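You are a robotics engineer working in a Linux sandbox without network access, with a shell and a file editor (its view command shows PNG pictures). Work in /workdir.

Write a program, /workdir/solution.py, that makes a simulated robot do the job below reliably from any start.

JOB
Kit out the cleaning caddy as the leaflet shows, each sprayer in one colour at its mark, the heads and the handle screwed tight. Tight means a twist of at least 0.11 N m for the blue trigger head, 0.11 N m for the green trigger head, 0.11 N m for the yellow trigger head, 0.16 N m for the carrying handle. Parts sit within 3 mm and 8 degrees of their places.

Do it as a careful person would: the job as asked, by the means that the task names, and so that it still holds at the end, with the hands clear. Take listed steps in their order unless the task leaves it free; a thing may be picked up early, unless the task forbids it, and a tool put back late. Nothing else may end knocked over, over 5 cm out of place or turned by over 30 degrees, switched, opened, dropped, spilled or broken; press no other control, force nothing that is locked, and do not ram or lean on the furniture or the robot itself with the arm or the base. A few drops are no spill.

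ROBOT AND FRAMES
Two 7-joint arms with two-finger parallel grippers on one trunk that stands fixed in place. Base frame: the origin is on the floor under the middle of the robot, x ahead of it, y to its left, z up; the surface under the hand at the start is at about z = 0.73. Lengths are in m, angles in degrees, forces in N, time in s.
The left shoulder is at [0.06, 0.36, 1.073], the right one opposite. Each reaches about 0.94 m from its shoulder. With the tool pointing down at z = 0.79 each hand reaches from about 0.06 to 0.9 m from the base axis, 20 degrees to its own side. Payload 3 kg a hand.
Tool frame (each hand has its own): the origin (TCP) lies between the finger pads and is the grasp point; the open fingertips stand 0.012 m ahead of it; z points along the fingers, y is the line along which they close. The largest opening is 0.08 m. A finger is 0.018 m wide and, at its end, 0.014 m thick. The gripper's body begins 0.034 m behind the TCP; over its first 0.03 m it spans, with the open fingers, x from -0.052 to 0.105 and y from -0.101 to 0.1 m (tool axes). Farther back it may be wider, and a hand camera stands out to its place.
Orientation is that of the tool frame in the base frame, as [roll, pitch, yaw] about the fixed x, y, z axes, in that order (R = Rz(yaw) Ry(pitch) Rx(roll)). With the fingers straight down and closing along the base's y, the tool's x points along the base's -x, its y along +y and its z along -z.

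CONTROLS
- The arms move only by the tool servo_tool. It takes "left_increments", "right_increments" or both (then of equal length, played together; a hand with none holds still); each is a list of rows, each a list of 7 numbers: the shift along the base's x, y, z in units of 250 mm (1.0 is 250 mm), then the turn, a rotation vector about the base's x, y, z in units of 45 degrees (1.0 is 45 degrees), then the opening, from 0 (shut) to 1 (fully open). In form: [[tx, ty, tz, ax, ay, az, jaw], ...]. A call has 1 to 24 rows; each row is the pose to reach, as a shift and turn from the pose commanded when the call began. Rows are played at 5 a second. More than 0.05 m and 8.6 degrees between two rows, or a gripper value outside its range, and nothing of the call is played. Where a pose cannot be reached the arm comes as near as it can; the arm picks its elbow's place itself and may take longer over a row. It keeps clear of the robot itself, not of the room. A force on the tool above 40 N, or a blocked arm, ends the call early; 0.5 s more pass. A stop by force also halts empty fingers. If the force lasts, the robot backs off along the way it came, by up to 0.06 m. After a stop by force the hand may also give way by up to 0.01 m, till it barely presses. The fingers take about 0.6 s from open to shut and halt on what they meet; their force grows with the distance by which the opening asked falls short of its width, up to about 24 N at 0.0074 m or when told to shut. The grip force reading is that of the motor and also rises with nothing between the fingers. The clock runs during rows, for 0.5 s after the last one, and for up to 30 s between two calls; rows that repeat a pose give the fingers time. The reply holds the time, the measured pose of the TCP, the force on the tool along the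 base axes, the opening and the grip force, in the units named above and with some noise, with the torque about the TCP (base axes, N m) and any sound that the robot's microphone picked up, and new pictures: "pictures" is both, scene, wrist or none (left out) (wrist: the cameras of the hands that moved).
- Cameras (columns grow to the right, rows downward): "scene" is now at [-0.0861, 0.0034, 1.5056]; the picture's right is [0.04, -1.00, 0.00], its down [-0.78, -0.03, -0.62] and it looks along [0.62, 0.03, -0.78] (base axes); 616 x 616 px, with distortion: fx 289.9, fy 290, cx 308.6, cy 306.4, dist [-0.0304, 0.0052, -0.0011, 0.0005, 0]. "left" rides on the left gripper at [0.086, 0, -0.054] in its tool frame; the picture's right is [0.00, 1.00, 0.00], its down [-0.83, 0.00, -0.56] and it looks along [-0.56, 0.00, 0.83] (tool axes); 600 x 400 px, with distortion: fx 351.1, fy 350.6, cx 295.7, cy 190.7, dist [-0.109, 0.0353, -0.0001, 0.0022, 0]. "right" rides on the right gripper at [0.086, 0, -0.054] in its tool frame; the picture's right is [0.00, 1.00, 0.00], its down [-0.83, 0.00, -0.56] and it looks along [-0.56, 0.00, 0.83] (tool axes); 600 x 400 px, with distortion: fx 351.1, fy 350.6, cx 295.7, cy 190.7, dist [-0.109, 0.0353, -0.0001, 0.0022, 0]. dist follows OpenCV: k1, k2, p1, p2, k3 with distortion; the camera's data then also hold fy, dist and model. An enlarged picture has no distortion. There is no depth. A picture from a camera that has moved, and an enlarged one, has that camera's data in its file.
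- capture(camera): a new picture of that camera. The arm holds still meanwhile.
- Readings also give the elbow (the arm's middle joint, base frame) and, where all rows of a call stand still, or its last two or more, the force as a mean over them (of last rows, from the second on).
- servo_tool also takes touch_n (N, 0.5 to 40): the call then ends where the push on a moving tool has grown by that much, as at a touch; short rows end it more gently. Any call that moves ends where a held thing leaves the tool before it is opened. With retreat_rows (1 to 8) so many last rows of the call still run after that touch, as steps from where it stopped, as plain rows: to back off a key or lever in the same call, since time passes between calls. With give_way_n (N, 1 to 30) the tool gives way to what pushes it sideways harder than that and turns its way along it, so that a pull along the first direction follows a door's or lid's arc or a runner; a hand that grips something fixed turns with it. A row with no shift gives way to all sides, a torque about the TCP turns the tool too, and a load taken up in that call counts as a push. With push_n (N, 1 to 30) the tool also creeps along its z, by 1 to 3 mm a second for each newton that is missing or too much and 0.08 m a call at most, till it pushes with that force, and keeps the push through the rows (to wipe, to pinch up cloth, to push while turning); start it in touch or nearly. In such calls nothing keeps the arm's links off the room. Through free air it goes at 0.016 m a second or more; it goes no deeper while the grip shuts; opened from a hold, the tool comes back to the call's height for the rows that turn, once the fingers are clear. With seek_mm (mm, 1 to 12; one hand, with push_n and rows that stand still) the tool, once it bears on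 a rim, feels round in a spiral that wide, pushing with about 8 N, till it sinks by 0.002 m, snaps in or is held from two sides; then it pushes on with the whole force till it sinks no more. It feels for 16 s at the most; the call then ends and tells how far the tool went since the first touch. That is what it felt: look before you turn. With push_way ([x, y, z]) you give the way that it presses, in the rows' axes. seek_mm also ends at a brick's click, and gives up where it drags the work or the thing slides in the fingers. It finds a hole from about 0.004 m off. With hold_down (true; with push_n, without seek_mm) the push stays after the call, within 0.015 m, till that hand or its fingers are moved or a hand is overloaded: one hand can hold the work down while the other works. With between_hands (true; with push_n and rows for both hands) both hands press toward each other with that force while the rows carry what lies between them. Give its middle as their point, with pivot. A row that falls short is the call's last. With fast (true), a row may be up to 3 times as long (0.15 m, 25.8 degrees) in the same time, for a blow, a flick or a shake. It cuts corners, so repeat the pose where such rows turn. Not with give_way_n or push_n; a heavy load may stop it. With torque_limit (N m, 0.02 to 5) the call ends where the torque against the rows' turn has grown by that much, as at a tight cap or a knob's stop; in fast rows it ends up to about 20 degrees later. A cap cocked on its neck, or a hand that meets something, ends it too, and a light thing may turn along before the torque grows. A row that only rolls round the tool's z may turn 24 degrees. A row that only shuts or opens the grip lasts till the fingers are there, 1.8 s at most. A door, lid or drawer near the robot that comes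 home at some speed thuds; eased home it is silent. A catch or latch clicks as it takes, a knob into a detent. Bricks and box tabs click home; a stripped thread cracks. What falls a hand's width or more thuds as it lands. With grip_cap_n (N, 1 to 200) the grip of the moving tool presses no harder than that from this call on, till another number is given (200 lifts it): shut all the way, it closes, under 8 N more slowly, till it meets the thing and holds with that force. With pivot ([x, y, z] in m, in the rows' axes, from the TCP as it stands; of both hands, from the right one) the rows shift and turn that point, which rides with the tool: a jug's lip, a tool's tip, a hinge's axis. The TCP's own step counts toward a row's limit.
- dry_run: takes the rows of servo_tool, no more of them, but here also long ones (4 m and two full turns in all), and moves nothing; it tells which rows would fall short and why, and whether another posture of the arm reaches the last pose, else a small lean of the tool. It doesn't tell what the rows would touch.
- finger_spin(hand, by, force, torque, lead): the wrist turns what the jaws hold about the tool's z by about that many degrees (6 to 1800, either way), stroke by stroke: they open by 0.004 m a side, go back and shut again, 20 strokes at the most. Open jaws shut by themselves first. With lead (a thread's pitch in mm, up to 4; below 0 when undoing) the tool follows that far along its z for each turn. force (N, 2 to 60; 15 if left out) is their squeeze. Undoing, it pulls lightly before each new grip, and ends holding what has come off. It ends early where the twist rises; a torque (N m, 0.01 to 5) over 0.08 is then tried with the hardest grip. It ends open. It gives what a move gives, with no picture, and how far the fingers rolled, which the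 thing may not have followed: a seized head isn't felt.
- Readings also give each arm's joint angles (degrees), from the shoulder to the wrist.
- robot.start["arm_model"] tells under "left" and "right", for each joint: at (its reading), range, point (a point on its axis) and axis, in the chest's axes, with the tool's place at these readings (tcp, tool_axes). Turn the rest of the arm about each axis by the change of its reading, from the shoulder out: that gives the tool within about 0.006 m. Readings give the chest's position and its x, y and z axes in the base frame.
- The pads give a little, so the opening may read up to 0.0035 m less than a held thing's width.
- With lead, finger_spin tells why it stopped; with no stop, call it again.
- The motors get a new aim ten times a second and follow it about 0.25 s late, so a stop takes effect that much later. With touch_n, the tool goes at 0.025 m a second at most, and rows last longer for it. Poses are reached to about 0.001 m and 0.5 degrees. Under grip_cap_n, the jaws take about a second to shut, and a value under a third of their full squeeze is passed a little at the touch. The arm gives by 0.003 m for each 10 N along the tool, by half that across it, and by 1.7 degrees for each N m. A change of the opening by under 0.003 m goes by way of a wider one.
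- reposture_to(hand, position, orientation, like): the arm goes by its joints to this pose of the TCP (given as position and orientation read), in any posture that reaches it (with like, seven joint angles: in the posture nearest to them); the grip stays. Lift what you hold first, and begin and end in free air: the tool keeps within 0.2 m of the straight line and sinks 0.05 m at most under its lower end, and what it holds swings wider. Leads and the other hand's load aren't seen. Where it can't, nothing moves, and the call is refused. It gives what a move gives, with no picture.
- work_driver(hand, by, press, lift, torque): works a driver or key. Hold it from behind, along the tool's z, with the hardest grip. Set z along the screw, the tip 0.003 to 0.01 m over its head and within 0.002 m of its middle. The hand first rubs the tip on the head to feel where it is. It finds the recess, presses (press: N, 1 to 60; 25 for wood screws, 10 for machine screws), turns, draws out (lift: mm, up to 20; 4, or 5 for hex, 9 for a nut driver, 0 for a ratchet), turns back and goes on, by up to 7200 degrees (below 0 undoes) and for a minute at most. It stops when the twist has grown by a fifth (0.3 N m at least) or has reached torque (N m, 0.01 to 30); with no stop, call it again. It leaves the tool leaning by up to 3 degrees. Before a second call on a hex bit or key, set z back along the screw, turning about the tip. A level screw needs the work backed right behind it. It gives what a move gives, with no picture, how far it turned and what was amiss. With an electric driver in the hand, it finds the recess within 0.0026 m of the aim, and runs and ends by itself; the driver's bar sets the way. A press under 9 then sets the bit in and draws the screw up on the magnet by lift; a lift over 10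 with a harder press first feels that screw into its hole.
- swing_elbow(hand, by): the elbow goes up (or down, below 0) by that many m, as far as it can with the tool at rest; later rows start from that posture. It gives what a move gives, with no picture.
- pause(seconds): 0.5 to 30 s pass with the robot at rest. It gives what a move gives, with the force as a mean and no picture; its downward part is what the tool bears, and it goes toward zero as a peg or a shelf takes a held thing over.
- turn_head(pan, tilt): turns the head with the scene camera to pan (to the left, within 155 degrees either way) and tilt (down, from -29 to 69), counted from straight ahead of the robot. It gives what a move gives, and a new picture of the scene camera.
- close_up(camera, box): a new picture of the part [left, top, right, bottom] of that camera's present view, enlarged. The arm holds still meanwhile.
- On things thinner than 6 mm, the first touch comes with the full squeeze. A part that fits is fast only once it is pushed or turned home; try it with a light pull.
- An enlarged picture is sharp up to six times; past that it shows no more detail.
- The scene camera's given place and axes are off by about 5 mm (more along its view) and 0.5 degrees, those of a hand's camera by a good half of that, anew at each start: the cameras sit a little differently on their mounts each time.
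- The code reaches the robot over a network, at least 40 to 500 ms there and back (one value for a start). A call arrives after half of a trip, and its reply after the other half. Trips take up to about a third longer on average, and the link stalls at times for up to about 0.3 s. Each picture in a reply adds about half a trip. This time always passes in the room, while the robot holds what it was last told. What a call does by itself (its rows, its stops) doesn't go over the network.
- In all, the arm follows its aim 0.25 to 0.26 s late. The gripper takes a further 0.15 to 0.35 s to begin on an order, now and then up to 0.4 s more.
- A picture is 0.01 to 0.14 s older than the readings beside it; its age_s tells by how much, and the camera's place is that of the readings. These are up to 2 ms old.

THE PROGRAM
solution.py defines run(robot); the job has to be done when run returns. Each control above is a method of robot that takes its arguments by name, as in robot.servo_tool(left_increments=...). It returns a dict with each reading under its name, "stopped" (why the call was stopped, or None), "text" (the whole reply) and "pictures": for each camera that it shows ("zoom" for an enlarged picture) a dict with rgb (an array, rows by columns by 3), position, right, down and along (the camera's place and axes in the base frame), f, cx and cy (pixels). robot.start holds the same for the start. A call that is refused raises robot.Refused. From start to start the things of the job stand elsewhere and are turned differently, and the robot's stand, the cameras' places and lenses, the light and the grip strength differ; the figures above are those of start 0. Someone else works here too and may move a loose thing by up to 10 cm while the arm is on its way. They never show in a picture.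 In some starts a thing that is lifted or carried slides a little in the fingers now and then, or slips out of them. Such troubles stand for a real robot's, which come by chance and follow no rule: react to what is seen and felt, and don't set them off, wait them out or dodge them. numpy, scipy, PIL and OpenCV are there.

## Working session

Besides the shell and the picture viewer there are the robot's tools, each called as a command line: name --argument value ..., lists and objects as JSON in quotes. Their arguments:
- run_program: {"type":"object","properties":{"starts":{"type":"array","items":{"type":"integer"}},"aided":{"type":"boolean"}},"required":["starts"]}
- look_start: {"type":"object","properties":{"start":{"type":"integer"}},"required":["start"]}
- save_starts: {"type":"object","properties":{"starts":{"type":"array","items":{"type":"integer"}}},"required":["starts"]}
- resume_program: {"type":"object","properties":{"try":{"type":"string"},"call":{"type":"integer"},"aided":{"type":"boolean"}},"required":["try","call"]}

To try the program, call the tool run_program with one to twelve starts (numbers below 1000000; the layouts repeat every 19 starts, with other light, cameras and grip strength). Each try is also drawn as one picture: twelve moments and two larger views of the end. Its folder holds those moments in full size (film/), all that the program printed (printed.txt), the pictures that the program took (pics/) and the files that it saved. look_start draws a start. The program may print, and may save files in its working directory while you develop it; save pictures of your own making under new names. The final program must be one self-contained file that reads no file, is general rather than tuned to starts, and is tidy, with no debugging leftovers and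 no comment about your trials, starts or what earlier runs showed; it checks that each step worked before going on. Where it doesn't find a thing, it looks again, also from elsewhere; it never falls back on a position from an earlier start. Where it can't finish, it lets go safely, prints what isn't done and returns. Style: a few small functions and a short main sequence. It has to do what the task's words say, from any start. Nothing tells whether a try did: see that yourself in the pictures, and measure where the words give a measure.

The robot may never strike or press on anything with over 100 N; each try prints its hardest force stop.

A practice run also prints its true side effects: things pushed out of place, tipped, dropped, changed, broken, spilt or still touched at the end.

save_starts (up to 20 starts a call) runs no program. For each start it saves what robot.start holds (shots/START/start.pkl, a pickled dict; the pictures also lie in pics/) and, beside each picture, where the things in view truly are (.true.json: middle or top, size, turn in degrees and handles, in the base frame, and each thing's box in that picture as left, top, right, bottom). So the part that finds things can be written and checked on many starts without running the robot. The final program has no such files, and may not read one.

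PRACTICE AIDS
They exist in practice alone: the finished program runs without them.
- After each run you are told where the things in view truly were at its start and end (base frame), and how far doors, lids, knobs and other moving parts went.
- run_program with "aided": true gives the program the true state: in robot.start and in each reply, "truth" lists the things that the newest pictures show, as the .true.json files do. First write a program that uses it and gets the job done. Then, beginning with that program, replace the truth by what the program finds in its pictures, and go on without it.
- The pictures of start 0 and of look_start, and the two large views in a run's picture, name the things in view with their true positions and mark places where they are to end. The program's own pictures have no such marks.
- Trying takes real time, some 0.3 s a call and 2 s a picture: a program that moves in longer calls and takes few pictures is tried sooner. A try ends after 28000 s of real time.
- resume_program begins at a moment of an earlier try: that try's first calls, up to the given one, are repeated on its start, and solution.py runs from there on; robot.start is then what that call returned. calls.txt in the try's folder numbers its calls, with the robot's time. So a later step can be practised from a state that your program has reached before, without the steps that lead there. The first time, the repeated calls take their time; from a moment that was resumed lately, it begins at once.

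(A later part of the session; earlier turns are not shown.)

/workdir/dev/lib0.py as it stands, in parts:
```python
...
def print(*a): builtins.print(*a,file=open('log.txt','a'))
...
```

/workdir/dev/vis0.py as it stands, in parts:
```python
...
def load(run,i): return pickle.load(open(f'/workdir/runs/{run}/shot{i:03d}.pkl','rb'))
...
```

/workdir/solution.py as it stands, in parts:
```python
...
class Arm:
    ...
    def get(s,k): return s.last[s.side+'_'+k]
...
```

View /workdir/dev/a.png

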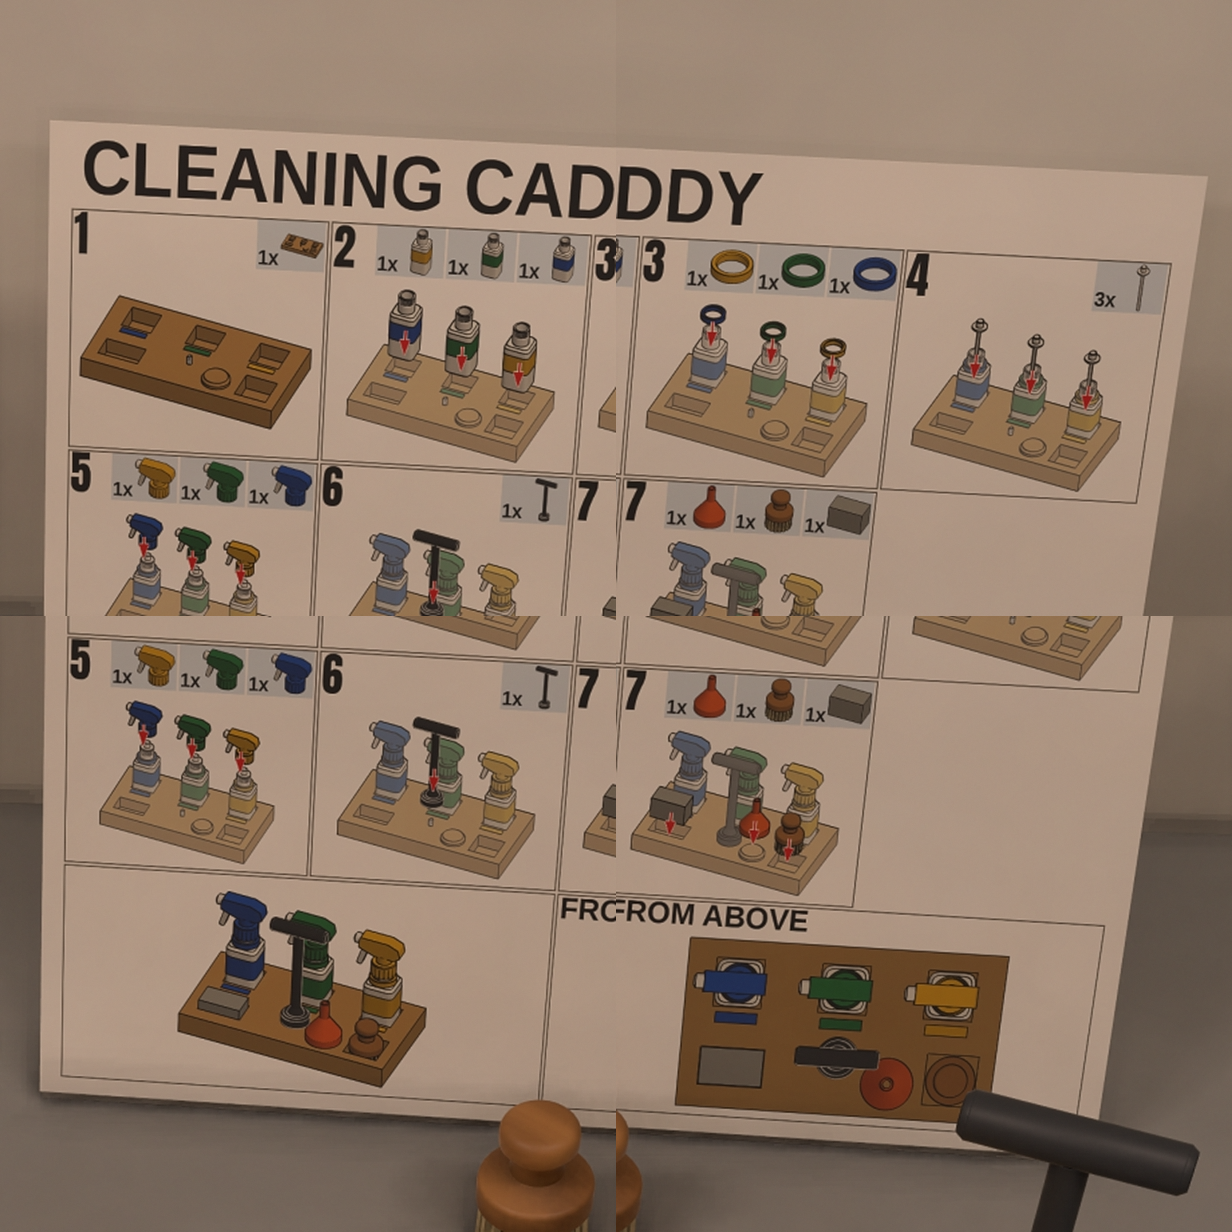

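```bash
cd /workdir && ls runs/004_start0/pics | head; cat runs/004_start0/pics/002_left.json; echo; python3 - <<'E'
import pickle,numpy as np
s=pickle.load(open('shots/0/start.pkl','rb'))
print(s.keys())
print(s['arm_model']['left'])
print(s['text'][:1500] if 'text' in s else '')
E
cat runs/010_start0/log.txt | cut -c1-260 | tail -40
```

```text
000_left.json
000_left.png
000_right.json
000_right.png
000_scene.json
000_scene.png
005_left.json
005_left.png
006_zoom.json
006_zoom.png

dict_keys(['stopped', 'text', 'clock', 'left_position', 'left_orientation', 'left_force', 'left_ft_torque', 'left_opening', 'left_grasp_force', 'left_joint angles', 'left_elbow', 'right_position', 'right_orientation', 'right_force', 'right_ft_torque', 'right_opening', 'right_grasp_force', 'right_joint angles', 'right_elbow', 'chest position', 'chest axes', 'head pan, tilt', 'pictures', 'arm_model'])
{'at': [7.34, -16.06, 7.6, 146.8, 2.78, 49.17, 12.82], 'range': [[-164.0, 164.0], [-99.0, 99.0], [-164.0, 164.0], [6.0, 174.0], [-164.0, 164.0], [-33.0, 179.0], [-209.0, 119.0]], 'point': [[0.06, 0.36, 0.0], [0.06, 0.36, 0.0], [-0.0267, 0.3712, 0.3037], [0.0498, 0.3503, 0.3263], [0.3847, 0.2699, 0.1375], [0.3847, 0.2699, 0.1375], [0.4705, 0.2504, 0.0305]], 'axis': [[0.0, 0.0, -1.0], [0.1277, 0.9918, 0.0], [0.2744, -0.0353, -0.961], [0.2527, 0.9669, 0.0366], [-0.7377, 0.168, 0.6539], [0.222, 0.975, 0.0], [0.0001, 0.0, 1.0]], 'slides': [False, False, False, False, False, False, False], 'tcp': [0.4705, 0.2504, -0.0695], 'tool_axes': [[-1.0, 0.0002, 0.0001], [0.0002, 1.0, 0.0], [-0.0001, 0.0, -1.0]]}
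clock: 0.0
left_position: [0.4704, 0.2502, 1.0034]
left_orientation: [-180.0, 0.0, -180.0]
left_force: [-0.1, -0.4, 0.9]
left_ft_torque: [0.01, -0.01, 0.0]
left_opening: 0.0801
left_grasp_force: 0.0
left_joint angles: [7.3, -16.1, 7.6, 146.8, 2.8, 49.2, 12.8]
left_elbow: [0.0498, 0.3515, 1.4]
right_position: [0.6019, -0.1234, 0.9842]
right_orientation: [-180.0, 0.0, 180.0]
right_force: [-0.3, 0.1, 0.9]
right_ft_torque: [0.0, -0.02, 0.02]
right_opening: 0.0801
right_grasp_force: 0.1
right_joint angles: [19.0, 12.8, 4.8, 115.4, -1.4, 51.9, 24.6]
right_elbow: [0.1987, -0.3062, 1.3619]
chest position: [-0.0, -0.0002, 1.0731]
chest axes: [[1.0, -0.0002, 0.0], [0.0002, 1.0, 0.0], [0.0, 0.0, 1.0]]
head pan, tilt: [2.5, 51.3]
regrip right t 244.1 p [0.6235, -0.1078, 0.862] o [-180.0, -0.1, 32.2] F [0.0, -0.2, 0.1] T [-0.01, -0.02, -0.01] open 0.0106 gf 24.0
turn15 right t 247.9 p [0.6244, -0.1069, 0.8614] o [-180.0, 0.0, -148.1] F [-0.9, -0.8, 3.3] T [0.01, 0.0, 0.02] open 0.0106 gf 24.0
regrip right t 255.0 p [0.6232, -0.1071, 0.8606] o [179.9, 0.0, 31.9] F [-0.6, 0.9, 0.0] T [-0.02, 0.01, 0.0] open 0.0108 gf 24.2
fine0 right t 256.4 p [0.6239, -0.1073, 0.8606] o [179.9, 0.0, 30.1] F [0.0, 0.1, -0.5] T [0.03, -0.02, 0.04] open 0.0108 gf 24.3
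fine1 right t 257.8 p [0.6239, -0.1073, 0.8606] o [179.9, 0.0, 28.1] F [0.1, -0.2, -0.2] T [-0.05, 0.04, 0.01] open 0.0108 gf 24.6
fine2 right t 259.1 p [0.6239, -0.1073, 0.8606] o [179.9, 0.0, 26.1] F [0.3, 0.2, 0.4] T [0.01, -0.04, -0.01] open 0.0108 gf 24.4
fine3 right t 260.6 p [0.6239, -0.1073, 0.8607] o [179.9, 0.0, 24.1] F [-0.4, 0.4, 0.8] T [-0.01, 0.02, 0.03] open 0.0108 gf 24.3
fine4 right t 262.0 p [0.6239, -0.1073, 0.8606] o [179.9, 0.0, 22.1] F [0.9, -0.2, -0.2] T [0.0, -0.01, 0.02] open 0.0108 gf 24.0
fine5 right t 263.4 p [0.6239, -0.1073, 0.8607] o [179.9, 0.0, 20.1] F [0.3, -0.6, -0.5] T [0.03, 0.01, 0.01] open 0.0108 gf 23.7
[('yellow-banded bottle', [0.624, -0.108, 0.79], -92.0, 0, [0.738, 0.842], [0.044, 0.044, 0.104]), ('yellow neck ring', [0.375, 0.011, 0.734], 55.0, 0, [0.73, 0.738], [0.037, 0.037, 0.008]), ('yellow trigger head', [0.527, -0.291, 0.756], -58.0, 0, [0.73, 0.78
at right t 278.3 p [0.6248, -0.219, 0.8782] o [-179.8, -0.1, -109.4] F [1.0, 0.3, -0.1] T [0.0, 0.0, -0.03] open 0.0426 gf 0.1
grip right t 280.1 p [0.6249, -0.2191, 0.8783] o [-179.9, 0.3, -109.4] F [-0.2, -0.9, 0.9] T [0.02, 0.02, -0.02] open 0.017 gf 24.7
up right t 282.3 p [0.6275, -0.2184, 1.0593] o [-180.0, 0.2, -109.5] F [-0.4, 0.4, -1.2] T [0.0, 0.01, -0.04] open 0.017 gf 24.9
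above right t 288.4 p [0.5583, -0.0056, 0.9331] o [-179.9, -0.1, -50.1] F [0.1, 0.0, -0.8] T [-0.01, 0.03, -0.02] open 0.017 gf 23.7
STOP stopped in row 5 (right hand): the force on the tool changed by as much as was asked; the commanded pose now lies on the row's line, as far along as the tool got
down right t 290.9 p [0.559, -0.0066, 0.9132] o [-179.9, 0.0, -50.1] F [-0.2, 0.4, 0.2] T [0.03, -0.01, -0.01] open 0.017 gf 23.7
   dz mm [-0.90095192  0.08183661  0.2       ]
turn0 right t 294.7 p [0.5606, -0.0081, 0.9128] o [-179.8, 0.0, 129.8] F [-1.9, -6.2, 3.0] T [0.12, -0.07, 0.05] open 0.017 gf 24.1
regrip right t 302.3 p [0.5595, -0.0067, 0.9124] o [179.9, 0.0, -50.2] F [-1.5, -1.6, 0.6] T [-0.03, 0.06, 0.02] open 0.0172 gf 24.1
turn1 right t 306.1 p [0.5602, -0.0077, 0.9116] o [-179.8, 0.0, 130.0] F [0.6, -2.5, 4.0] T [0.01, 0.03, 0.06] open 0.0172 gf 24.1
regrip right t 313.7 p [0.5592, -0.0063, 0.9105] o [179.8, 0.0, -50.0] F [-1.9, -1.5, 0.7] T [-0.04, 0.03, 0.0] open 0.0172 gf 23.8
turn2 right t 317.5 p [0.5608, -0.008, 0.9096] o [-179.8, 0.1, 129.8] F [1.2, -4.8, 3.4] T [0.03, 0.01, -0.03] open 0.0171 gf 23.9
regrip right t 324.6 p [0.5589, -0.0058, 0.9097] o [-180.0, -0.1, -49.9] F [-2.0, -1.3, 0.5] T [-0.05, 0.04, -0.01] open 0.0172 gf 24.2
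turn3 right t 328.5 p [0.5611, -0.0082, 0.9092] o [179.9, 0.2, 129.9] F [-0.8, -5.6, 4.1] T [0.04, 0.03, 0.02] open 0.0171 gf 23.6
regrip right t 335.4 p [0.5588, -0.0047, 0.9079] o [179.9, -0.2, -50.2] F [-2.3, -1.1, 0.9] T [0.0, 0.0, 0.01] open 0.017 gf 23.6
turn4 right t 339.2 p [0.5621, -0.0084, 0.9071] o [179.8, 0.2, 129.5] F [0.4, -7.2, 4.1] T [0.09, 0.05, -0.02] open 0.017 gf 23.3
regrip right t 346.1 p [0.5595, -0.0057, 0.9058] o [-180.0, 0.2, -50.2] F [-1.5, -0.8, 0.3] T [0.01, 0.0, -0.02] open 0.0168 gf 24.1
turn5 right t 349.9 p [0.5612, -0.0074, 0.9049] o [180.0, 0.3, 129.7] F [0.1, -4.6, 3.8] T [-0.04, 0.03, -0.02] open 0.0168 gf 24.7
regrip right t 357.0 p [0.5598, -0.006, 0.9031] o [179.9, 0.1, -49.9] F [0.1, 0.0, 0.9] T [0.03, -0.04, -0.01] open 0.0172 gf 23.8
turn6 right t 360.8 p [0.561, -0.0072, 0.9024] o [180.0, 0.2, 129.8] F [1.3, -3.4, 4.2] T [-0.01, 0.06, -0.07] open 0.0172 gf 24.0
regrip right t 368.3 p [0.5609, -0.0071, 0.9012] o [180.0, 0.1, -49.9] F [0.3, 0.5, 0.4] T [0.0, 0.03, -0.05] open 0.0178 gf 24.0
stopped in row 15 (right hand): the torque grew by the amount asked; the commanded pose is now the measured one
turn7 right t 372.1 p [0.5597, -0.006, 0.9004] o [180.0, 0.2, 145.8] F [-0.3, 0.7, 0.1] T [-0.04, 0.0, 0.03] open 0.0178 gf 24.0
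fine0 right t 373.6 p [0.5597, -0.006, 0.9003] o [179.9, 0.2, 143.9] F [-0.3, 0.2, 0.2] T [0.01, -0.06, 0.13] open 0.0178 gf 23.7
fine1 right t 375.0 p [0.5597, -0.006, 0.9003] o [179.9, 0.2, 141.8] F [0.6, -0.2, 0.7] T [-0.01, -0.03, 0.16] open 0.0178 gf 24.0
fine2 right t 376.4 p [0.5597, -0.006, 0.9003] o [179.9, 0.2, 140.0] F [1.6, 0.6, 0.1] T [0.01, 0.02, 0.25] open 0.0178 gf 23.7
fine3 right t 377.8 p [0.5597, -0.006, 0.9003] o [179.9, 0.2, 137.9] F [0.2, 0.5, -0.1] T [-0.02, 0.03, 0.2] open 0.0178 gf 24.2
fine4 right t 379.2 p [0.5597, -0.006, 0.9003] o [179.9, 0.2, 136.0] F [0.0, 0.1, -0.6] T [-0.01, 0.01, 0.25] open 0.0175 gf 23.4
fine5 right t 380.6 p [0.5597, -0.006, 0.9003] o [179.9, 0.2, 134.1] F [1.4, 2.8, 0.0] T [0.01, -0.03, 0.27] open 0.0175 gf 23.5
[('cleaning caddy', [0.585, -0.007, 0.751], -91.0, 0, [0.73, 0.772], [0.3, 0.16, 0.042])]cat: runs/004_start0/pics/002_left.json: No such file or directory
```

```bash
cd /workdir && cat > dev/lib1.py <<'E'
import numpy as np, cv2, pickle, builtins
from scipy.spatial.transform import Rotation as Rot
def print(*a): builtins.print(*a,file=open('log.txt','a'))
DOWN=np.diag([-1.,1,-1])
CAM=np.array([0.086,0,-0.054]); ALONG=np.array([-0.5615,0,0.8275])
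def axes(yaw,lean=0): return Rot.from_euler('ZY',[yaw,lean],degrees=True).as_matrix()@DOWN
def cam_at(c,yaw,lean): return np.r_[np.array(c)-axes(yaw,lean)@CAM,yaw,lean]
def looking(t,d,yaw,lean): return np.r_[np.array(t)-axes(yaw,lean)@(CAM+ALONG*d),yaw,lean]
N=[0]
class Rig:
    def __init__(s,robot):
        s.robot=robot; s.last=dict(robot.start)
        s.pose={k:np.r_[s.last[k+'_position'],0,0] for k in('left','right')}
    def call(s,name,tag='',**k):
        r=getattr(s.robot,name)(**k); s.last.update(r)
        for cam,p in r.get('pictures',{}).items():
            p=dict(p); p['tag']=tag; p['cam']=k.get('camera',cam); p['truth']=r.get('truth')
            if p['cam']!='scene':
                p['tcp']=np.array(s.last[p['cam']+'_position']); p['R']=Rot.from_euler('xyz',s.last[p['cam']+'_orientation'],degrees=True).as_matrix()
            N[0]+=1; pickle.dump(p,open(f'shot{N[0]:03d}.pkl','wb'))
        return r
    def go(s,tag='',pictures='none',**to):
        n=1
        for k,q in to.items():
            d=np.array(q)-s.pose[k]; n=max(n,int(np.ceil(np.linalg.norm(d[:3])/0.048)),int(np.ceil(np.hypot(*d[3:])/15)))
        parts=int(np.ceil(n/11)); m=int(np.ceil(n/parts)); a={k:s.pose[k].copy() for k in to}
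        for j in range(parts):
            args={}
            for k,q in to.items():
                rows=[]
                for i in range(m):
                    p=a[k]+(np.array(q)-a[k])*(j*m+i+1)/(m*parts)
                    rv=Rot.from_matrix(axes(*p[3:])@axes(*s.pose[k][3:]).T).as_rotvec(degrees=True)
                    rows.append([float(x) for x in (*((p[:3]-s.pose[k][:3])/0.25),*(rv/45),1.0)])
                s.pose[k]=p; args[k+'_increments']=rows
            r=s.call('servo_tool',tag,fast=True,pictures=pictures if j==parts-1 else 'none',**args)
            if r['stopped']: print(r['text']); raise SystemExit
        for k in to:
            R=Rot.from_euler('xyz',r[k+'_orientation'],degrees=True).as_matrix()
            e=np.array(r[k+'_position'])-s.pose[k][:3]
            print(tag,k,r['clock'],'err',(e*1000).round(1),Rot.from_matrix(R@axes(*s.pose[k][3:]).T).as_rotvec(degrees=True).round(1),r[k+'_joint angles'])
        t=[l for l in r['text'].split('\n') if not l.startswith(('left','right','chest','head','clock','stopped in','stops so'))]
        if t: print('   >>',t)
        return r
E
cat > dev/e7.py <<'E'
def run(robot):
    g=Rig(robot)
    g.go('A','both',left=cam_at([0.33,0.28,1.2],0,22),right=cam_at([0.33,-0.28,1.2],0,22))
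    p=robot.start['pictures']['scene']
    A=np.array([p['right'],p['down'],p['along']]).T
    def px(X):
        q=(np.array(X)-p['position'])@A; return q[...,:2]/q[...,2:]*p['f']+[p['cx'],p['cy']]
    for y in (0.3,-0.3):
        u=px([[x,y+d,z] for x,z in((0.25,0.73),(0.92,0.85)) for d in(-0.32,0.32)])
        b=np.clip(np.r_[u.min(0),u.max(0)],0,615)
        g.call('close_up','tile',camera='scene',box=[int(v) for v in b])
    g.go('B','wrist',left=cam_at([0.61,0.28,1.18],0,22),right=cam_at([0.61,-0.28,1.18],0,22))
    T={t['name']:t for t in robot.start['truth']}
    c=np.array(T['cleaning caddy']['centre']); c[2]=0.76
    if abs(c[0]-0.585)>0.002 or abs(c[1]+0.007)>0.002: return
    g.go('hand0','wrist',left=[0.5,0.15,1.0,0,0],right=cam_at([0.5,-0.3,1.08],90,-56))
    g.go('hand-90',left=[0.5,0.15,1.0,-90,0]); g.call('capture','hand-90',camera='right')
    g.go('hand-180',left=[0.5,0.15,1.0,-180,0]); g.call('capture','hand-180',camera='right')
    g.go('handlean',left=[0.55,0.15,1.0,-90,56]); g.call('capture','hand below',camera='right')
    g.go('back',left=[0.5,0.35,1.1,0,0],right=[0.45,-0.4,1.05,0,0])
    h=[0.524,-0.42,0.756]
    g.go('headside','wrist',right=looking(h,0.2,19,-30)); g.call('close_up','headside',camera='right',box=[200,125,400,258])
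    g.go('up',right=[0.45,-0.4,1.05,0,0])
    g.go('headrear','wrist',right=looking(h,0.22,109,-20)); g.call('close_up','headrear',camera='right',box=[200,125,400,258])
    g.go('handle','wrist',right=looking([0.625,-0.2175,0.82],0.3,70,-25))
    g.go('handle2','wrist',right=looking([0.625,-0.2175,0.82],0.32,-20,-20))
    g.go('brush','wrist',right=looking([0.727,-0.06,0.76],0.3,0,-15)); g.call('close_up','brush',camera='right',box=[225,141,375,241])
    g.go('up',right=[0.45,-0.4,1.1,0,0])
    g.go('rack','wrist',left=looking([0.561,0.361,0.79],0.28,0,-25))
    g.go('leaf','wrist',left=looking([0.85,-0.06,0.86],0.5,-80,-15))
E
cat dev/lib1.py dev/e7.py > solution.py
```

```text
(no output)
```

run_program --starts '[0,1,2,3,4,5,6,7,8,9,10,11]' --aided true

```text
start 0: the program ran to its end; ended at 46 s after 24 calls; force stops 0; side effects: none; picture: runs/011_start0/film.png
truly, at the start (base frame, m): cleaning caddy middle [0.585, -0.007, 0.751], turned -90.0 degrees; blue-banded bottle middle [0.698, 0.273, 0.782], turned -62.0 degrees; blue neck ring middle [0.463, 0.136, 0.734], turned 170.0 degrees; dip tube middle [0.558, 0.411, 0.797], turned -87.0 degrees; green-banded bottle middle [0.445, 0.044, 0.782], turned -3.0 degrees; green neck ring middle [0.433, 0.343, 0.734], turned 123.0 degrees; dip tube middle [0.561, 0.361, 0.797], turned -87.0 degrees; yellow-banded bottle middle [0.534, 0.205, 0.782], turned -99.0 degrees; yellow neck ring middle [0.375, 0.011, 0.734], turned 55.0 degrees; dip tube middle [0.563, 0.311, 0.797], turned -87.0 degrees; pumice block middle [0.596, -0.364, 0.748], turned 96.0 degrees; round scrubbing brush middle [0.727, -0.06, 0.76], turned 53.0 degrees; small orange funnel middle [0.44, -0.086, 0.759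], turned -18.0 degrees; blue trigger head middle [0.441, -0.269, 0.756], turned -82.0 degrees; green trigger head middle [0.524, -0.42, 0.756], turned -71.0 degrees; yellow trigger head middle [0.527, -0.291, 0.756], turned -58.0 degrees
truly, at the end (base frame, m): cleaning caddy middle [0.585, -0.007, 0.751], turned -90.0 degrees; blue-banded bottle middle [0.698, 0.273, 0.782], turned -62.0 degrees; blue neck ring middle [0.463, 0.136, 0.734], turned 170.0 degrees; dip tube middle [0.558, 0.411, 0.797], turned -87.0 degrees; green-banded bottle middle [0.445, 0.044, 0.782], turned -3.0 degrees; green neck ring middle [0.433, 0.343, 0.734], turned 123.0 degrees; dip tube middle [0.561, 0.361, 0.797], turned -87.0 degrees; yellow-banded bottle middle [0.534, 0.205, 0.782], turned -99.0 degrees; yellow neck ring middle [0.375, 0.011, 0.734], turned 55.0 degrees; dip tube middle [0.563, 0.311, 0.797], turned -87.0 degrees; pumice block middle [0.596, -0.364, 0.748], turned 96.0 degrees; round scrubbing brush middle [0.727, -0.06, 0.76], turned 53.0 degrees; small orange funnel middle [0.44, -0.086, 0.759], turned -18.0 degrees; blue trigger head middle [0.441, -0.269, 0.756], turned -82.0 degrees; green trigger head middle [0.524, -0.42, 0.756], turned -71.0 degrees; yellow trigger head middle [0.527, -0.291, 0.756], turned -58.0 degrees

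start 1: the program ran to its end; ended at 6 s after 4 calls; force stops 0; side effects: none; picture: runs/011_start1/film.png
truly, at the start (base frame, m): cleaning caddy middle [0.439, 0.038, 0.751], turned -6.0 degrees; blue-banded bottle middle [0.602, 0.206, 0.782], turned 107.0 degrees; blue neck ring middle [0.324, 0.37, 0.734], turned -81.0 degrees; dip tube middle [0.63, 0.467, 0.797], turned -118.0 degrees; green-banded bottle middle [0.395, 0.4, 0.782], turned 131.0 degrees; green neck ring middle [0.387, 0.193, 0.734], turned -138.0 degrees; dip tube middle [0.606, 0.423, 0.797], turned -118.0 degrees; yellow-banded bottle middle [0.398, 0.3, 0.782], turned 2.0 degrees; yellow neck ring middle [0.476, 0.174, 0.734], turned 62.0 degrees; dip tube middle [0.582, 0.379, 0.797], turned -118.0 degrees; pumice block middle [0.577, -0.155, 0.748], turned -90.0 degrees; round scrubbing brush middle [0.597, -0.276, 0.76], turned 79.0 degrees; small orange funnel middle [0.492, -0.312, 0.759], turned -177.0 degrees; blue trigger head middle [0.49, -0.134, 0.756], turned -29.0 degrees; green trigger head middle [0.343, -0.309, 0.756], turned -159.0 degrees; yellow trigger head middle [0.362, -0.118, 0.756], turned -165.0 degrees
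truly, at the end (base frame, m): cleaning caddy middle [0.439, 0.038, 0.751], turned -6.0 degrees; blue-banded bottle middle [0.602, 0.206, 0.782], turned 107.0 degrees; blue neck ring middle [0.324, 0.37, 0.734], turned -81.0 degrees; dip tube middle [0.63, 0.467, 0.797], turned -118.0 degrees; green-banded bottle middle [0.395, 0.4, 0.782], turned 131.0 degrees; green neck ring middle [0.387, 0.193, 0.734], turned -138.0 degrees; dip tube middle [0.606, 0.423, 0.797], turned -118.0 degrees; yellow-banded bottle middle [0.398, 0.3, 0.782], turned 2.0 degrees; yellow neck ring middle [0.476, 0.174, 0.734], turned 62.0 degrees; dip tube middle [0.582, 0.379, 0.797], turned -118.0 degrees; pumice block middle [0.577, -0.155, 0.748], turned -90.0 degrees; round scrubbing brush middle [0.597, -0.276, 0.76], turned 79.0 degrees; small orange funnel middle [0.492, -0.312, 0.759], turned -177.0 degrees; blue trigger head middle [0.49, -0.134, 0.756], turned -29.0 degrees; green trigger head middle [0.343, -0.309, 0.756], turned -159.0 degrees; yellow trigger head middle [0.362, -0.118, 0.756], turned -165.0 degrees

start 2: the program ran to its end; ended at 6 s after 4 calls; force stops 0; side effects: none; picture: runs/011_start2/film.png
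truly, at the start (base frame, m): cleaning caddy middle [0.516, -0.039, 0.751], turned -100.0 degrees; blue-banded bottle middle [0.357, 0.102, 0.782], turned 84.0 degrees; blue neck ring middle [0.421, 0.345, 0.734], turned 96.0 degrees; dip tube middle [0.513, 0.284, 0.797], turned -91.0 degrees; green-banded bottle middle [0.681, 0.135, 0.782], turned 67.0 degrees; green neck ring middle [0.309, 0.348, 0.734], turned -97.0 degrees; dip tube middle [0.512, 0.234, 0.797], turned -91.0 degrees; yellow-banded bottle middle [0.361, 0.022, 0.782], turned -144.0 degrees; yellow neck ring middle [0.522, 0.405, 0.734], turned -144.0 degrees; dip tube middle [0.511, 0.184, 0.797], turned -91.0 degrees; pumice block middle [0.366, -0.275, 0.748], turned -47.0 degrees; round scrubbing brush middle [0.326, -0.162, 0.76], turned 108.0 degrees; small orange funnel middle [0.459, -0.425, 0.759], turned 83.0 degrees; blue trigger head middle [0.324, -0.375, 0.756], turned 143.0 degrees; green trigger head middle [0.338, -0.466, 0.756], turned 156.0 degrees; yellow trigger head middle [0.452, -0.276, 0.756], turned -25.0 degrees
truly, at the end (base frame, m): cleaning caddy middle [0.516, -0.039, 0.751], turned -100.0 degrees; blue-banded bottle middle [0.357, 0.102, 0.782], turned 84.0 degrees; blue neck ring middle [0.421, 0.345, 0.734], turned 96.0 degrees; dip tube middle [0.513, 0.284, 0.797], turned -91.0 degrees; green-banded bottle middle [0.681, 0.135, 0.782], turned 67.0 degrees; green neck ring middle [0.309, 0.348, 0.734], turned -97.0 degrees; dip tube middle [0.512, 0.234, 0.797], turned -91.0 degrees; yellow-banded bottle middle [0.361, 0.022, 0.782], turned -144.0 degrees; yellow neck ring middle [0.522, 0.405, 0.734], turned -144.0 degrees; dip tube middle [0.511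, 0.184, 0.797], turned -91.0 degrees; pumice block middle [0.366, -0.275, 0.748], turned -47.0 degrees; round scrubbing brush middle [0.326, -0.162, 0.76], turned 108.0 degrees; small orange funnel middle [0.459, -0.425, 0.759], turned 83.0 degrees; blue trigger head middle [0.324, -0.375, 0.756], turned 143.0 degrees; green trigger head middle [0.338, -0.466, 0.756], turned 156.0 degrees; yellow trigger head middle [0.452, -0.276, 0.756], turned -25.0 degrees

start 3: the program ran to its end; ended at 5 s after 4 calls; force stops 0; side effects: none; picture: runs/011_start3/film.png
truly, at the start (base frame, m): cleaning caddy middle [0.452, -0.004, 0.751], turned 97.0 degrees; blue-banded bottle middle [0.649, 0.155, 0.782], turned 58.0 degrees; blue neck ring middle [0.309, 0.353, 0.734], turned 146.0 degrees; dip tube middle [0.599, 0.368, 0.797], turned -93.0 degrees; green-banded bottle middle [0.686, 0.268, 0.782], turned 102.0 degrees; green neck ring middle [0.449, 0.502, 0.734], turned -132.0 degrees; dip tube middle [0.596, 0.318, 0.797], turned -93.0 degrees; yellow-banded bottle middle [0.386, 0.405, 0.782], turned -20.0 degrees; yellow neck ring middle [0.415, 0.286, 0.734], turned -7.0 degrees; dip tube middle [0.593, 0.268, 0.797], turned -93.0 degrees; pumice block middle [0.546, -0.394, 0.748], turned -50.0 degrees; round scrubbing brush middle [0.638, 0.035, 0.76], turned 87.0 degrees; small orange funnel middle [0.673, -0.392, 0.759], turned -92.0 degrees; blue trigger head middle [0.349, -0.254, 0.756], turned 103.0 degrees; green trigger head middle [0.407, -0.38, 0.756], turned 156.0 degrees; yellow trigger head middle [0.457, -0.244, 0.756], turned 40.0 degrees
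truly, at the end (base frame, m): cleaning caddy middle [0.452, -0.004, 0.751], turned 97.0 degrees; blue-banded bottle middle [0.649, 0.155, 0.782], turned 58.0 degrees; blue neck ring middle [0.309, 0.353, 0.734], turned 146.0 degrees; dip tube middle [0.599, 0.368, 0.797], turned -93.0 degrees; green-banded bottle middle [0.686, 0.268, 0.782], turned 102.0 degrees; green neck ring middle [0.449, 0.502, 0.734], turned -132.0 degrees; dip tube middle [0.596, 0.318, 0.797], turned -93.0 degrees; yellow-banded bottle middle [0.386, 0.405, 0.782], turned -20.0 degrees; yellow neck ring middle [0.415, 0.286, 0.734], turned -7.0 degrees; dip tube middle [0.593, 0.268, 0.797], turned -93.0 degrees; pumice block middle [0.546, -0.394, 0.748], turned -50.0 degrees; round scrubbing brush middle [0.638, 0.035, 0.76], turned 87.0 degrees; small orange funnel middle [0.673, -0.392, 0.759], turned -92.0 degrees; blue trigger head middle [0.349, -0.254, 0.756], turned 103.0 degrees; green trigger head middle [0.407, -0.38, 0.756], turned 156.0 degrees; yellow trigger head middle [0.457, -0.244, 0.756], turned 40.0 degrees

start 4: the program ran to its end; ended at 5 s after 4 calls; force stops 0; side effects: none; picture: runs/011_start4/film.png
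truly, at the start (base frame, m): cleaning caddy middle [0.504, 0.053, 0.751], turned -175.0 degrees; blue-banded bottle middle [0.561, 0.204, 0.782], turned -114.0 degrees; blue neck ring middle [0.445, 0.5, 0.734], turned -87.0 degrees; dip tube middle [0.599, 0.472, 0.797], turned -119.0 degrees; green-banded bottle middle [0.778, 0.334, 0.782], turned 91.0 degrees; green neck ring middle [0.7, 0.148, 0.734], turned 3.0 degrees; dip tube middle [0.574, 0.428, 0.797], turned -119.0 degrees; yellow-banded bottle middle [0.372, 0.436, 0.782], turned 66.0 degrees; yellow neck ring middle [0.479, 0.256, 0.734], turned 64.0 degrees; dip tube middle [0.549, 0.384, 0.797], turned -119.0 degrees; pumice block middle [0.533, -0.201, 0.748], turned 104.0 degrees; round scrubbing brush middle [0.634, -0.374, 0.76], turned 21.0 degrees; small orange funnel middle [0.458, -0.367, 0.759], turned -161.0 degrees; blue trigger head middle [0.448, -0.207, 0.756], turned 148.0 degrees; green trigger head middle [0.453, -0.285, 0.756], turned 23.0 degrees; yellow trigger head middle [0.41, -0.132, 0.756], turned 15.0 degrees
truly, at the end (base frame, m): cleaning caddy middle [0.504, 0.053, 0.751], turned -175.0 degrees; blue-banded bottle middle [0.561, 0.204, 0.782], turned -114.0 degrees; blue neck ring middle [0.445, 0.5, 0.734], turned -87.0 degrees; dip tube middle [0.599, 0.472, 0.797], turned -119.0 degrees; green-banded bottle middle [0.778, 0.334, 0.782], turned 91.0 degrees; green neck ring middle [0.7, 0.148, 0.734], turned 3.0 degrees; dip tube middle [0.574, 0.428, 0.797], turned -119.0 degrees; yellow-banded bottle middle [0.372, 0.436, 0.782], turned 66.0 degrees; yellow neck ring middle [0.479, 0.256, 0.734], turned 64.0 degrees; dip tube middle [0.549, 0.384, 0.797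], turned -119.0 degrees; pumice block middle [0.533, -0.201, 0.748], turned 104.0 degrees; round scrubbing brush middle [0.634, -0.374, 0.76], turned 21.0 degrees; small orange funnel middle [0.458, -0.367, 0.759], turned -161.0 degrees; blue trigger head middle [0.448, -0.207, 0.756], turned 148.0 degrees; green trigger head middle [0.453, -0.285, 0.756], turned 23.0 degrees; yellow trigger head middle [0.41, -0.132, 0.756], turned 15.0 degrees

start 5: the program ran to its end; ended at 8 s after 4 calls; force stops 0; side effects: none; picture: runs/011_start5/film.png
truly, at the start (base frame, m): cleaning caddy middle [0.503, -0.01, 0.751], turned 149.0 degrees; blue-banded bottle middle [0.36, 0.363, 0.782], turned 2.0 degrees; blue neck ring middle [0.316, 0.245, 0.734], turned 93.0 degrees; dip tube middle [0.51, 0.322, 0.797], turned -123.0 degrees; green-banded bottle middle [0.378, 0.478, 0.782], turned 36.0 degrees; green neck ring middle [0.606, 0.414, 0.734], turned -8.0 degrees; dip tube middle [0.482, 0.281, 0.797], turned -123.0 degrees; yellow-banded bottle middle [0.261, -0.025, 0.782], turned -24.0 degrees; yellow neck ring middle [0.267, 0.311, 0.734], turned 143.0 degrees; dip tube middle [0.455, 0.239, 0.797], turned -123.0 degrees; pumice block middle [0.382, -0.241, 0.748], turned -84.0 degrees; round scrubbing brush middle [0.38, -0.349, 0.76], turned -100.0 degrees; small orange funnel middle [0.474, -0.336, 0.759], turned 86.0 degrees; blue trigger head middle [0.272, -0.294, 0.756], turned -103.0 degrees; green trigger head middle [0.421, -0.51, 0.756], turned -51.0 degrees; yellow trigger head middle [0.279, -0.137, 0.756], turned 122.0 degrees
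truly, at the end (base frame, m): cleaning caddy middle [0.503, -0.01, 0.751], turned 149.0 degrees; blue-banded bottle middle [0.36, 0.363, 0.782], turned 2.0 degrees; blue neck ring middle [0.316, 0.245, 0.734], turned 93.0 degrees; dip tube middle [0.51, 0.322, 0.797], turned -123.0 degrees; green-banded bottle middle [0.378, 0.478, 0.782], turned 36.0 degrees; green neck ring middle [0.606, 0.414, 0.734], turned -8.0 degrees; dip tube middle [0.482, 0.281, 0.797], turned -123.0 degrees; yellow-banded bottle middle [0.261, -0.025, 0.782], turned -24.0 degrees; yellow neck ring middle [0.267, 0.311, 0.734], turned 143.0 degrees; dip tube middle [0.455, 0.239, 0.797], turned -123.0 degrees; pumice block middle [0.382, -0.241, 0.748], turned -84.0 degrees; round scrubbing brush middle [0.38, -0.349, 0.76], turned -100.0 degrees; small orange funnel middle [0.474, -0.336, 0.759], turned 86.0 degrees; blue trigger head middle [0.272, -0.294, 0.756], turned -103.0 degrees; green trigger head middle [0.421, -0.51, 0.756], turned -51.0 degrees; yellow trigger head middle [0.279, -0.137, 0.756], turned 122.0 degrees

start 6: the program ran to its end; ended at 6 s after 4 calls; force stops 0; side effects: none; picture: runs/011_start6/film.png
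truly, at the start (base frame, m): cleaning caddy middle [0.478, -0.104, 0.751], turned -5.0 degrees; blue-banded bottle middle [0.668, 0.304, 0.782], turned -145.0 degrees; blue neck ring middle [0.52, 0.375, 0.734], turned 118.0 degrees; dip tube middle [0.574, 0.254, 0.797], turned -103.0 degrees; green-banded bottle middle [0.34, 0.106, 0.782], turned -166.0 degrees; green neck ring middle [0.341, 0.185, 0.734], turned -131.0 degrees; dip tube middle [0.563, 0.206, 0.797], turned -103.0 degrees; yellow-banded bottle middle [0.462, 0.081, 0.782], turned 96.0 degrees; yellow neck ring middle [0.315, 0.315, 0.734], turned 101.0 degrees; dip tube middle [0.552, 0.157, 0.797], turned -103.0 degrees; pumice block middle [0.684, -0.388, 0.748], turned 70.0 degrees; round scrubbing brush middle [0.547, -0.308, 0.76], turned 141.0 degrees; small orange funnel middle [0.473, -0.477, 0.759], turned 133.0 degrees; blue trigger head middle [0.34, -0.362, 0.756], turned 14.0 degrees; green trigger head middle [0.372, -0.517, 0.756], turned -76.0 degrees; yellow trigger head middle [0.336, -0.291, 0.756], turned 10.0 degrees
truly, at the end (base frame, m): cleaning caddy middle [0.478, -0.104, 0.751], turned -5.0 degrees; blue-banded bottle middle [0.668, 0.304, 0.782], turned -145.0 degrees; blue neck ring middle [0.52, 0.375, 0.734], turned 118.0 degrees; dip tube middle [0.574, 0.254, 0.797], turned -103.0 degrees; green-banded bottle middle [0.34, 0.106, 0.782], turned -166.0 degrees; green neck ring middle [0.341, 0.185, 0.734], turned -131.0 degrees; dip tube middle [0.563, 0.206, 0.797], turned -103.0 degrees; yellow-banded bottle middle [0.462, 0.081, 0.782], turned 96.0 degrees; yellow neck ring middle [0.315, 0.315, 0.734], turned 101.0 degrees; dip tube middle [0.552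, 0.157, 0.797], turned -103.0 degrees; pumice block middle [0.684, -0.388, 0.748], turned 70.0 degrees; round scrubbing brush middle [0.547, -0.308, 0.76], turned 141.0 degrees; small orange funnel middle [0.473, -0.477, 0.759], turned 133.0 degrees; blue trigger head middle [0.34, -0.362, 0.756], turned 14.0 degrees; green trigger head middle [0.372, -0.517, 0.756], turned -76.0 degrees; yellow trigger head middle [0.336, -0.291, 0.756], turned 10.0 degrees

start 7: the program ran to its end; ended at 5 s after 4 calls; force stops 0; side effects: none; picture: runs/011_start7/film.png
truly, at the start (base frame, m): cleaning caddy middle [0.393, -0.003, 0.751], turned 2.0 degrees; blue-banded bottle middle [0.259, 0.426, 0.782], turned -87.0 degrees; blue neck ring middle [0.426, 0.468, 0.734], turned 20.0 degrees; dip tube middle [0.531, 0.406, 0.797], turned -93.0 degrees; green-banded bottle middle [0.638, 0.304, 0.782], turned -171.0 degrees; green neck ring middle [0.51, 0.18, 0.734], turned -6.0 degrees; dip tube middle [0.528, 0.356, 0.797], turned -93.0 degrees; yellow-banded bottle middle [0.313, 0.21, 0.782], turned 158.0 degrees; yellow neck ring middle [0.361, 0.375, 0.734], turned 65.0 degrees; dip tube middle [0.526, 0.306, 0.797], turned -93.0 degrees; pumice block middle [0.614, 0.014, 0.748], turned 152.0 degrees; round scrubbing brush middle [0.519, -0.398, 0.76], turned -46.0 degrees; small orange funnel middle [0.641, -0.262, 0.759], turned 173.0 degrees; blue trigger head middle [0.41, -0.243, 0.756], turned 180.0 degrees; green trigger head middle [0.326, -0.323, 0.756], turned 36.0 degrees; yellow trigger head middle [0.306, -0.211, 0.756], turned -56.0 degrees
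truly, at the end (base frame, m): cleaning caddy middle [0.393, -0.003, 0.751], turned 2.0 degrees; blue-banded bottle middle [0.259, 0.426, 0.782], turned -87.0 degrees; blue neck ring middle [0.426, 0.468, 0.734], turned 20.0 degrees; dip tube middle [0.531, 0.406, 0.797], turned -93.0 degrees; green-banded bottle middle [0.638, 0.304, 0.782], turned -171.0 degrees; green neck ring middle [0.51, 0.18, 0.734], turned -6.0 degrees; dip tube middle [0.528, 0.356, 0.797], turned -93.0 degrees; yellow-banded bottle middle [0.313, 0.21, 0.782], turned 158.0 degrees; yellow neck ring middle [0.361, 0.375, 0.734], turned 65.0 degrees; dip tube middle [0.526, 0.306, 0.797], turned -93.0 degrees; pumice block middle [0.614, 0.014, 0.748], turned 152.0 degrees; round scrubbing brush middle [0.519, -0.398, 0.76], turned -46.0 degrees; small orange funnel middle [0.641, -0.262, 0.759], turned 173.0 degrees; blue trigger head middle [0.41, -0.243, 0.756], turned 180.0 degrees; green trigger head middle [0.326, -0.323, 0.756], turned 36.0 degrees; yellow trigger head middle [0.306, -0.211, 0.756], turned -56.0 degrees

start 8: the program ran to its end; ended at 7 s after 4 calls; force stops 0; side effects: none; picture: runs/011_start8/film.png
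truly, at the start (base frame, m): cleaning caddy middle [0.442, 0.089, 0.751], turned -95.0 degrees; blue-banded bottle middle [0.433, 0.612, 0.782], turned -110.0 degrees; blue neck ring middle [0.352, 0.559, 0.734], turned 111.0 degrees; dip tube middle [0.537, 0.423, 0.797], turned -86.0 degrees; green-banded bottle middle [0.63, 0.338, 0.782], turned 114.0 degrees; green neck ring middle [0.453, 0.443, 0.734], turned -177.0 degrees; dip tube middle [0.541, 0.373, 0.797], turned -86.0 degrees; yellow-banded bottle middle [0.391, 0.297, 0.782], turned -174.0 degrees; yellow neck ring middle [0.303, 0.336, 0.734], turned 62.0 degrees; dip tube middle [0.544, 0.323, 0.797], turned -86.0 degrees; pumice block middle [0.497, -0.25, 0.748], turned 5.0 degrees; round scrubbing brush middle [0.419, -0.4, 0.76], turned -130.0 degrees; small orange funnel middle [0.312, -0.146, 0.759], turned 138.0 degrees; blue trigger head middle [0.445, -0.14, 0.756], turned 76.0 degrees; green trigger head middle [0.438, -0.321, 0.756], turned 8.0 degrees; yellow trigger head middle [0.293, -0.042, 0.756], turned -177.0 degrees
truly, at the end (base frame, m): cleaning caddy middle [0.442, 0.089, 0.751], turned -95.0 degrees; blue-banded bottle middle [0.433, 0.612, 0.782], turned -110.0 degrees; blue neck ring middle [0.352, 0.559, 0.734], turned 111.0 degrees; dip tube middle [0.537, 0.423, 0.797], turned -86.0 degrees; green-banded bottle middle [0.63, 0.338, 0.782], turned 114.0 degrees; green neck ring middle [0.453, 0.443, 0.734], turned -177.0 degrees; dip tube middle [0.541, 0.373, 0.797], turned -86.0 degrees; yellow-banded bottle middle [0.391, 0.297, 0.782], turned -174.0 degrees; yellow neck ring middle [0.303, 0.336, 0.734], turned 62.0 degrees; dip tube middle [0.544, 0.323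, 0.797], turned -86.0 degrees; pumice block middle [0.497, -0.25, 0.748], turned 5.0 degrees; round scrubbing brush middle [0.419, -0.4, 0.76], turned -130.0 degrees; small orange funnel middle [0.312, -0.146, 0.759], turned 138.0 degrees; blue trigger head middle [0.445, -0.14, 0.756], turned 76.0 degrees; green trigger head middle [0.438, -0.321, 0.756], turned 8.0 degrees; yellow trigger head middle [0.293, -0.042, 0.756], turned -177.0 degrees

start 9: the program ran to its end; ended at 4 s after 4 calls; force stops 0; side effects: none; picture: runs/011_start9/film.png
truly, at the start (base frame, m): cleaning caddy middle [0.563, 0.003, 0.751], turned -87.0 degrees; blue-banded bottle middle [0.476, 0.22, 0.782], turned 144.0 degrees; blue neck ring middle [0.453, 0.369, 0.734], turned 7.0 degrees; dip tube middle [0.588, 0.396, 0.797], turned -60.0 degrees; green-banded bottle middle [0.369, 0.271, 0.782], turned -62.0 degrees; green neck ring middle [0.43, 0.07, 0.734], turned 22.0 degrees; dip tube middle [0.613, 0.353, 0.797], turned -60.0 degrees; yellow-banded bottle middle [0.699, 0.031, 0.782], turned 76.0 degrees; yellow neck ring middle [0.38, -0.023, 0.734], turned 44.0 degrees; dip tube middle [0.638, 0.309, 0.797], turned -60.0 degrees; pumice block middle [0.795, -0.415, 0.748], turned 32.0 degrees; round scrubbing brush middle [0.517, -0.319, 0.76], turned 163.0 degrees; small orange funnel middle [0.405, -0.103, 0.759], turned -79.0 degrees; blue trigger head middle [0.437, -0.226, 0.756], turned -70.0 degrees; green trigger head middle [0.401, -0.414, 0.756], turned 158.0 degrees; yellow trigger head middle [0.355, -0.33, 0.756], turned 86.0 degrees
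truly, at the end (base frame, m): cleaning caddy middle [0.563, 0.003, 0.751], turned -87.0 degrees; blue-banded bottle middle [0.476, 0.22, 0.782], turned 144.0 degrees; blue neck ring middle [0.453, 0.369, 0.734], turned 7.0 degrees; dip tube middle [0.588, 0.396, 0.797], turned -60.0 degrees; green-banded bottle middle [0.369, 0.271, 0.782], turned -62.0 degrees; green neck ring middle [0.43, 0.07, 0.734], turned 22.0 degrees; dip tube middle [0.613, 0.353, 0.797], turned -60.0 degrees; yellow-banded bottle middle [0.699, 0.031, 0.782], turned 76.0 degrees; yellow neck ring middle [0.38, -0.023, 0.734], turned 44.0 degrees; dip tube middle [0.638, 0.309, 0.797], turned -60.0 degrees; pumice block middle [0.795, -0.415, 0.748], turned 32.0 degrees; round scrubbing brush middle [0.517, -0.319, 0.76], turned 163.0 degrees; small orange funnel middle [0.405, -0.103, 0.759], turned -79.0 degrees; blue trigger head middle [0.437, -0.226, 0.756], turned -70.0 degrees; green trigger head middle [0.401, -0.414, 0.756], turned 158.0 degrees; yellow trigger head middle [0.355, -0.33, 0.756], turned 86.0 degrees

start 10: the program ran to its end; ended at 8 s after 4 calls; force stops 0; side effects: none; picture: runs/011_start10/film.png
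truly, at the start (base frame, m): cleaning caddy middle [0.589, -0.071, 0.751], turned 8.0 degrees; blue-banded bottle middle [0.608, 0.083, 0.782], turned 82.0 degrees; blue neck ring middle [0.597, 0.451, 0.734], turned -128.0 degrees; dip tube middle [0.767, 0.215, 0.797], turned -118.0 degrees; green-banded bottle middle [0.89, 0.275, 0.782], turned -110.0 degrees; green neck ring middle [0.512, 0.115, 0.734], turned 146.0 degrees; dip tube middle [0.744, 0.171, 0.797], turned -118.0 degrees; yellow-banded bottle middle [0.708, 0.311, 0.782], turned 95.0 degrees; yellow neck ring middle [0.485, 0.198, 0.734], turned 54.0 degrees; dip tube middle [0.721, 0.126, 0.797], turned -118.0 degrees; pumice block middle [0.685, -0.348, 0.748], turned 1.0 degrees; round scrubbing brush middle [0.472, -0.448, 0.76], turned 170.0 degrees; small orange funnel middle [0.677, -0.223, 0.759], turned -113.0 degrees; blue trigger head middle [0.484, -0.338, 0.756], turned -17.0 degrees; green trigger head middle [0.685, -0.5, 0.756], turned 24.0 degrees; yellow trigger head middle [0.555, -0.26, 0.756], turned -34.0 degrees
truly, at the end (base frame, m): cleaning caddy middle [0.589, -0.071, 0.751], turned 8.0 degrees; blue-banded bottle middle [0.608, 0.083, 0.782], turned 82.0 degrees; blue neck ring middle [0.597, 0.451, 0.734], turned -128.0 degrees; dip tube middle [0.767, 0.215, 0.797], turned -118.0 degrees; green-banded bottle middle [0.89, 0.275, 0.782], turned -110.0 degrees; green neck ring middle [0.512, 0.115, 0.734], turned 146.0 degrees; dip tube middle [0.744, 0.171, 0.797], turned -118.0 degrees; yellow-banded bottle middle [0.708, 0.311, 0.782], turned 95.0 degrees; yellow neck ring middle [0.485, 0.198, 0.734], turned 54.0 degrees; dip tube middle [0.721, 0.126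, 0.797], turned -118.0 degrees; pumice block middle [0.685, -0.348, 0.748], turned 1.0 degrees; round scrubbing brush middle [0.472, -0.448, 0.76], turned 170.0 degrees; small orange funnel middle [0.677, -0.223, 0.759], turned -113.0 degrees; blue trigger head middle [0.484, -0.338, 0.756], turned -17.0 degrees; green trigger head middle [0.685, -0.5, 0.756], turned 24.0 degrees; yellow trigger head middle [0.555, -0.26, 0.756], turned -34.0 degrees

start 11: the program ran to its end; ended at 5 s after 4 calls; force stops 0; side effects: none; picture: runs/011_start11/film.png
truly, at the start (base frame, m): cleaning caddy middle [0.471, -0.085, 0.751], turned 30.0 degrees; blue-banded bottle middle [0.561, 0.181, 0.782], turned 2.0 degrees; blue neck ring middle [0.351, 0.306, 0.734], turned -85.0 degrees; dip tube middle [0.48, 0.244, 0.797], turned -91.0 degrees; green-banded bottle middle [0.261, 0.172, 0.782], turned 92.0 degrees; green neck ring middle [0.32, 0.125, 0.734], turned -87.0 degrees; dip tube middle [0.479, 0.194, 0.797], turned -91.0 degrees; yellow-banded bottle middle [0.587, 0.275, 0.782], turned -28.0 degrees; yellow neck ring middle [0.259, 0.107, 0.734], turned 151.0 degrees; dip tube middle [0.479, 0.144, 0.797], turned -91.0 degrees; pumice block middle [0.638, -0.447, 0.748], turned 11.0 degrees; round scrubbing brush middle [0.434, -0.273, 0.76], turned 89.0 degrees; small orange funnel middle [0.42, -0.451, 0.759], turned 94.0 degrees; blue trigger head middle [0.332, -0.365, 0.756], turned 159.0 degrees; green trigger head middle [0.286, -0.468, 0.756], turned -8.0 degrees; yellow trigger head middle [0.239, -0.159, 0.756], turned -93.0 degrees
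truly, at the end (base frame, m): cleaning caddy middle [0.471, -0.085, 0.751], turned 30.0 degrees; blue-banded bottle middle [0.561, 0.181, 0.782], turned 2.0 degrees; blue neck ring middle [0.351, 0.306, 0.734], turned -85.0 degrees; dip tube middle [0.48, 0.244, 0.797], turned -91.0 degrees; green-banded bottle middle [0.261, 0.172, 0.782], turned 92.0 degrees; green neck ring middle [0.32, 0.125, 0.734], turned -87.0 degrees; dip tube middle [0.479, 0.194, 0.797], turned -91.0 degrees; yellow-banded bottle middle [0.587, 0.275, 0.782], turned -28.0 degrees; yellow neck ring middle [0.259, 0.107, 0.734], turned 151.0 degrees; dip tube middle [0.479, 0.144, 0.797], turned -91.0 degrees; pumice block middle [0.638, -0.447, 0.748], turned 11.0 degrees; round scrubbing brush middle [0.434, -0.273, 0.76], turned 89.0 degrees; small orange funnel middle [0.42, -0.451, 0.759], turned 94.0 degrees; blue trigger head middle [0.332, -0.365, 0.756], turned 159.0 degrees; green trigger head middle [0.286, -0.468, 0.756], turned -8.0 degrees; yellow trigger head middle [0.239, -0.159, 0.756], turned -93.0 degrees
```

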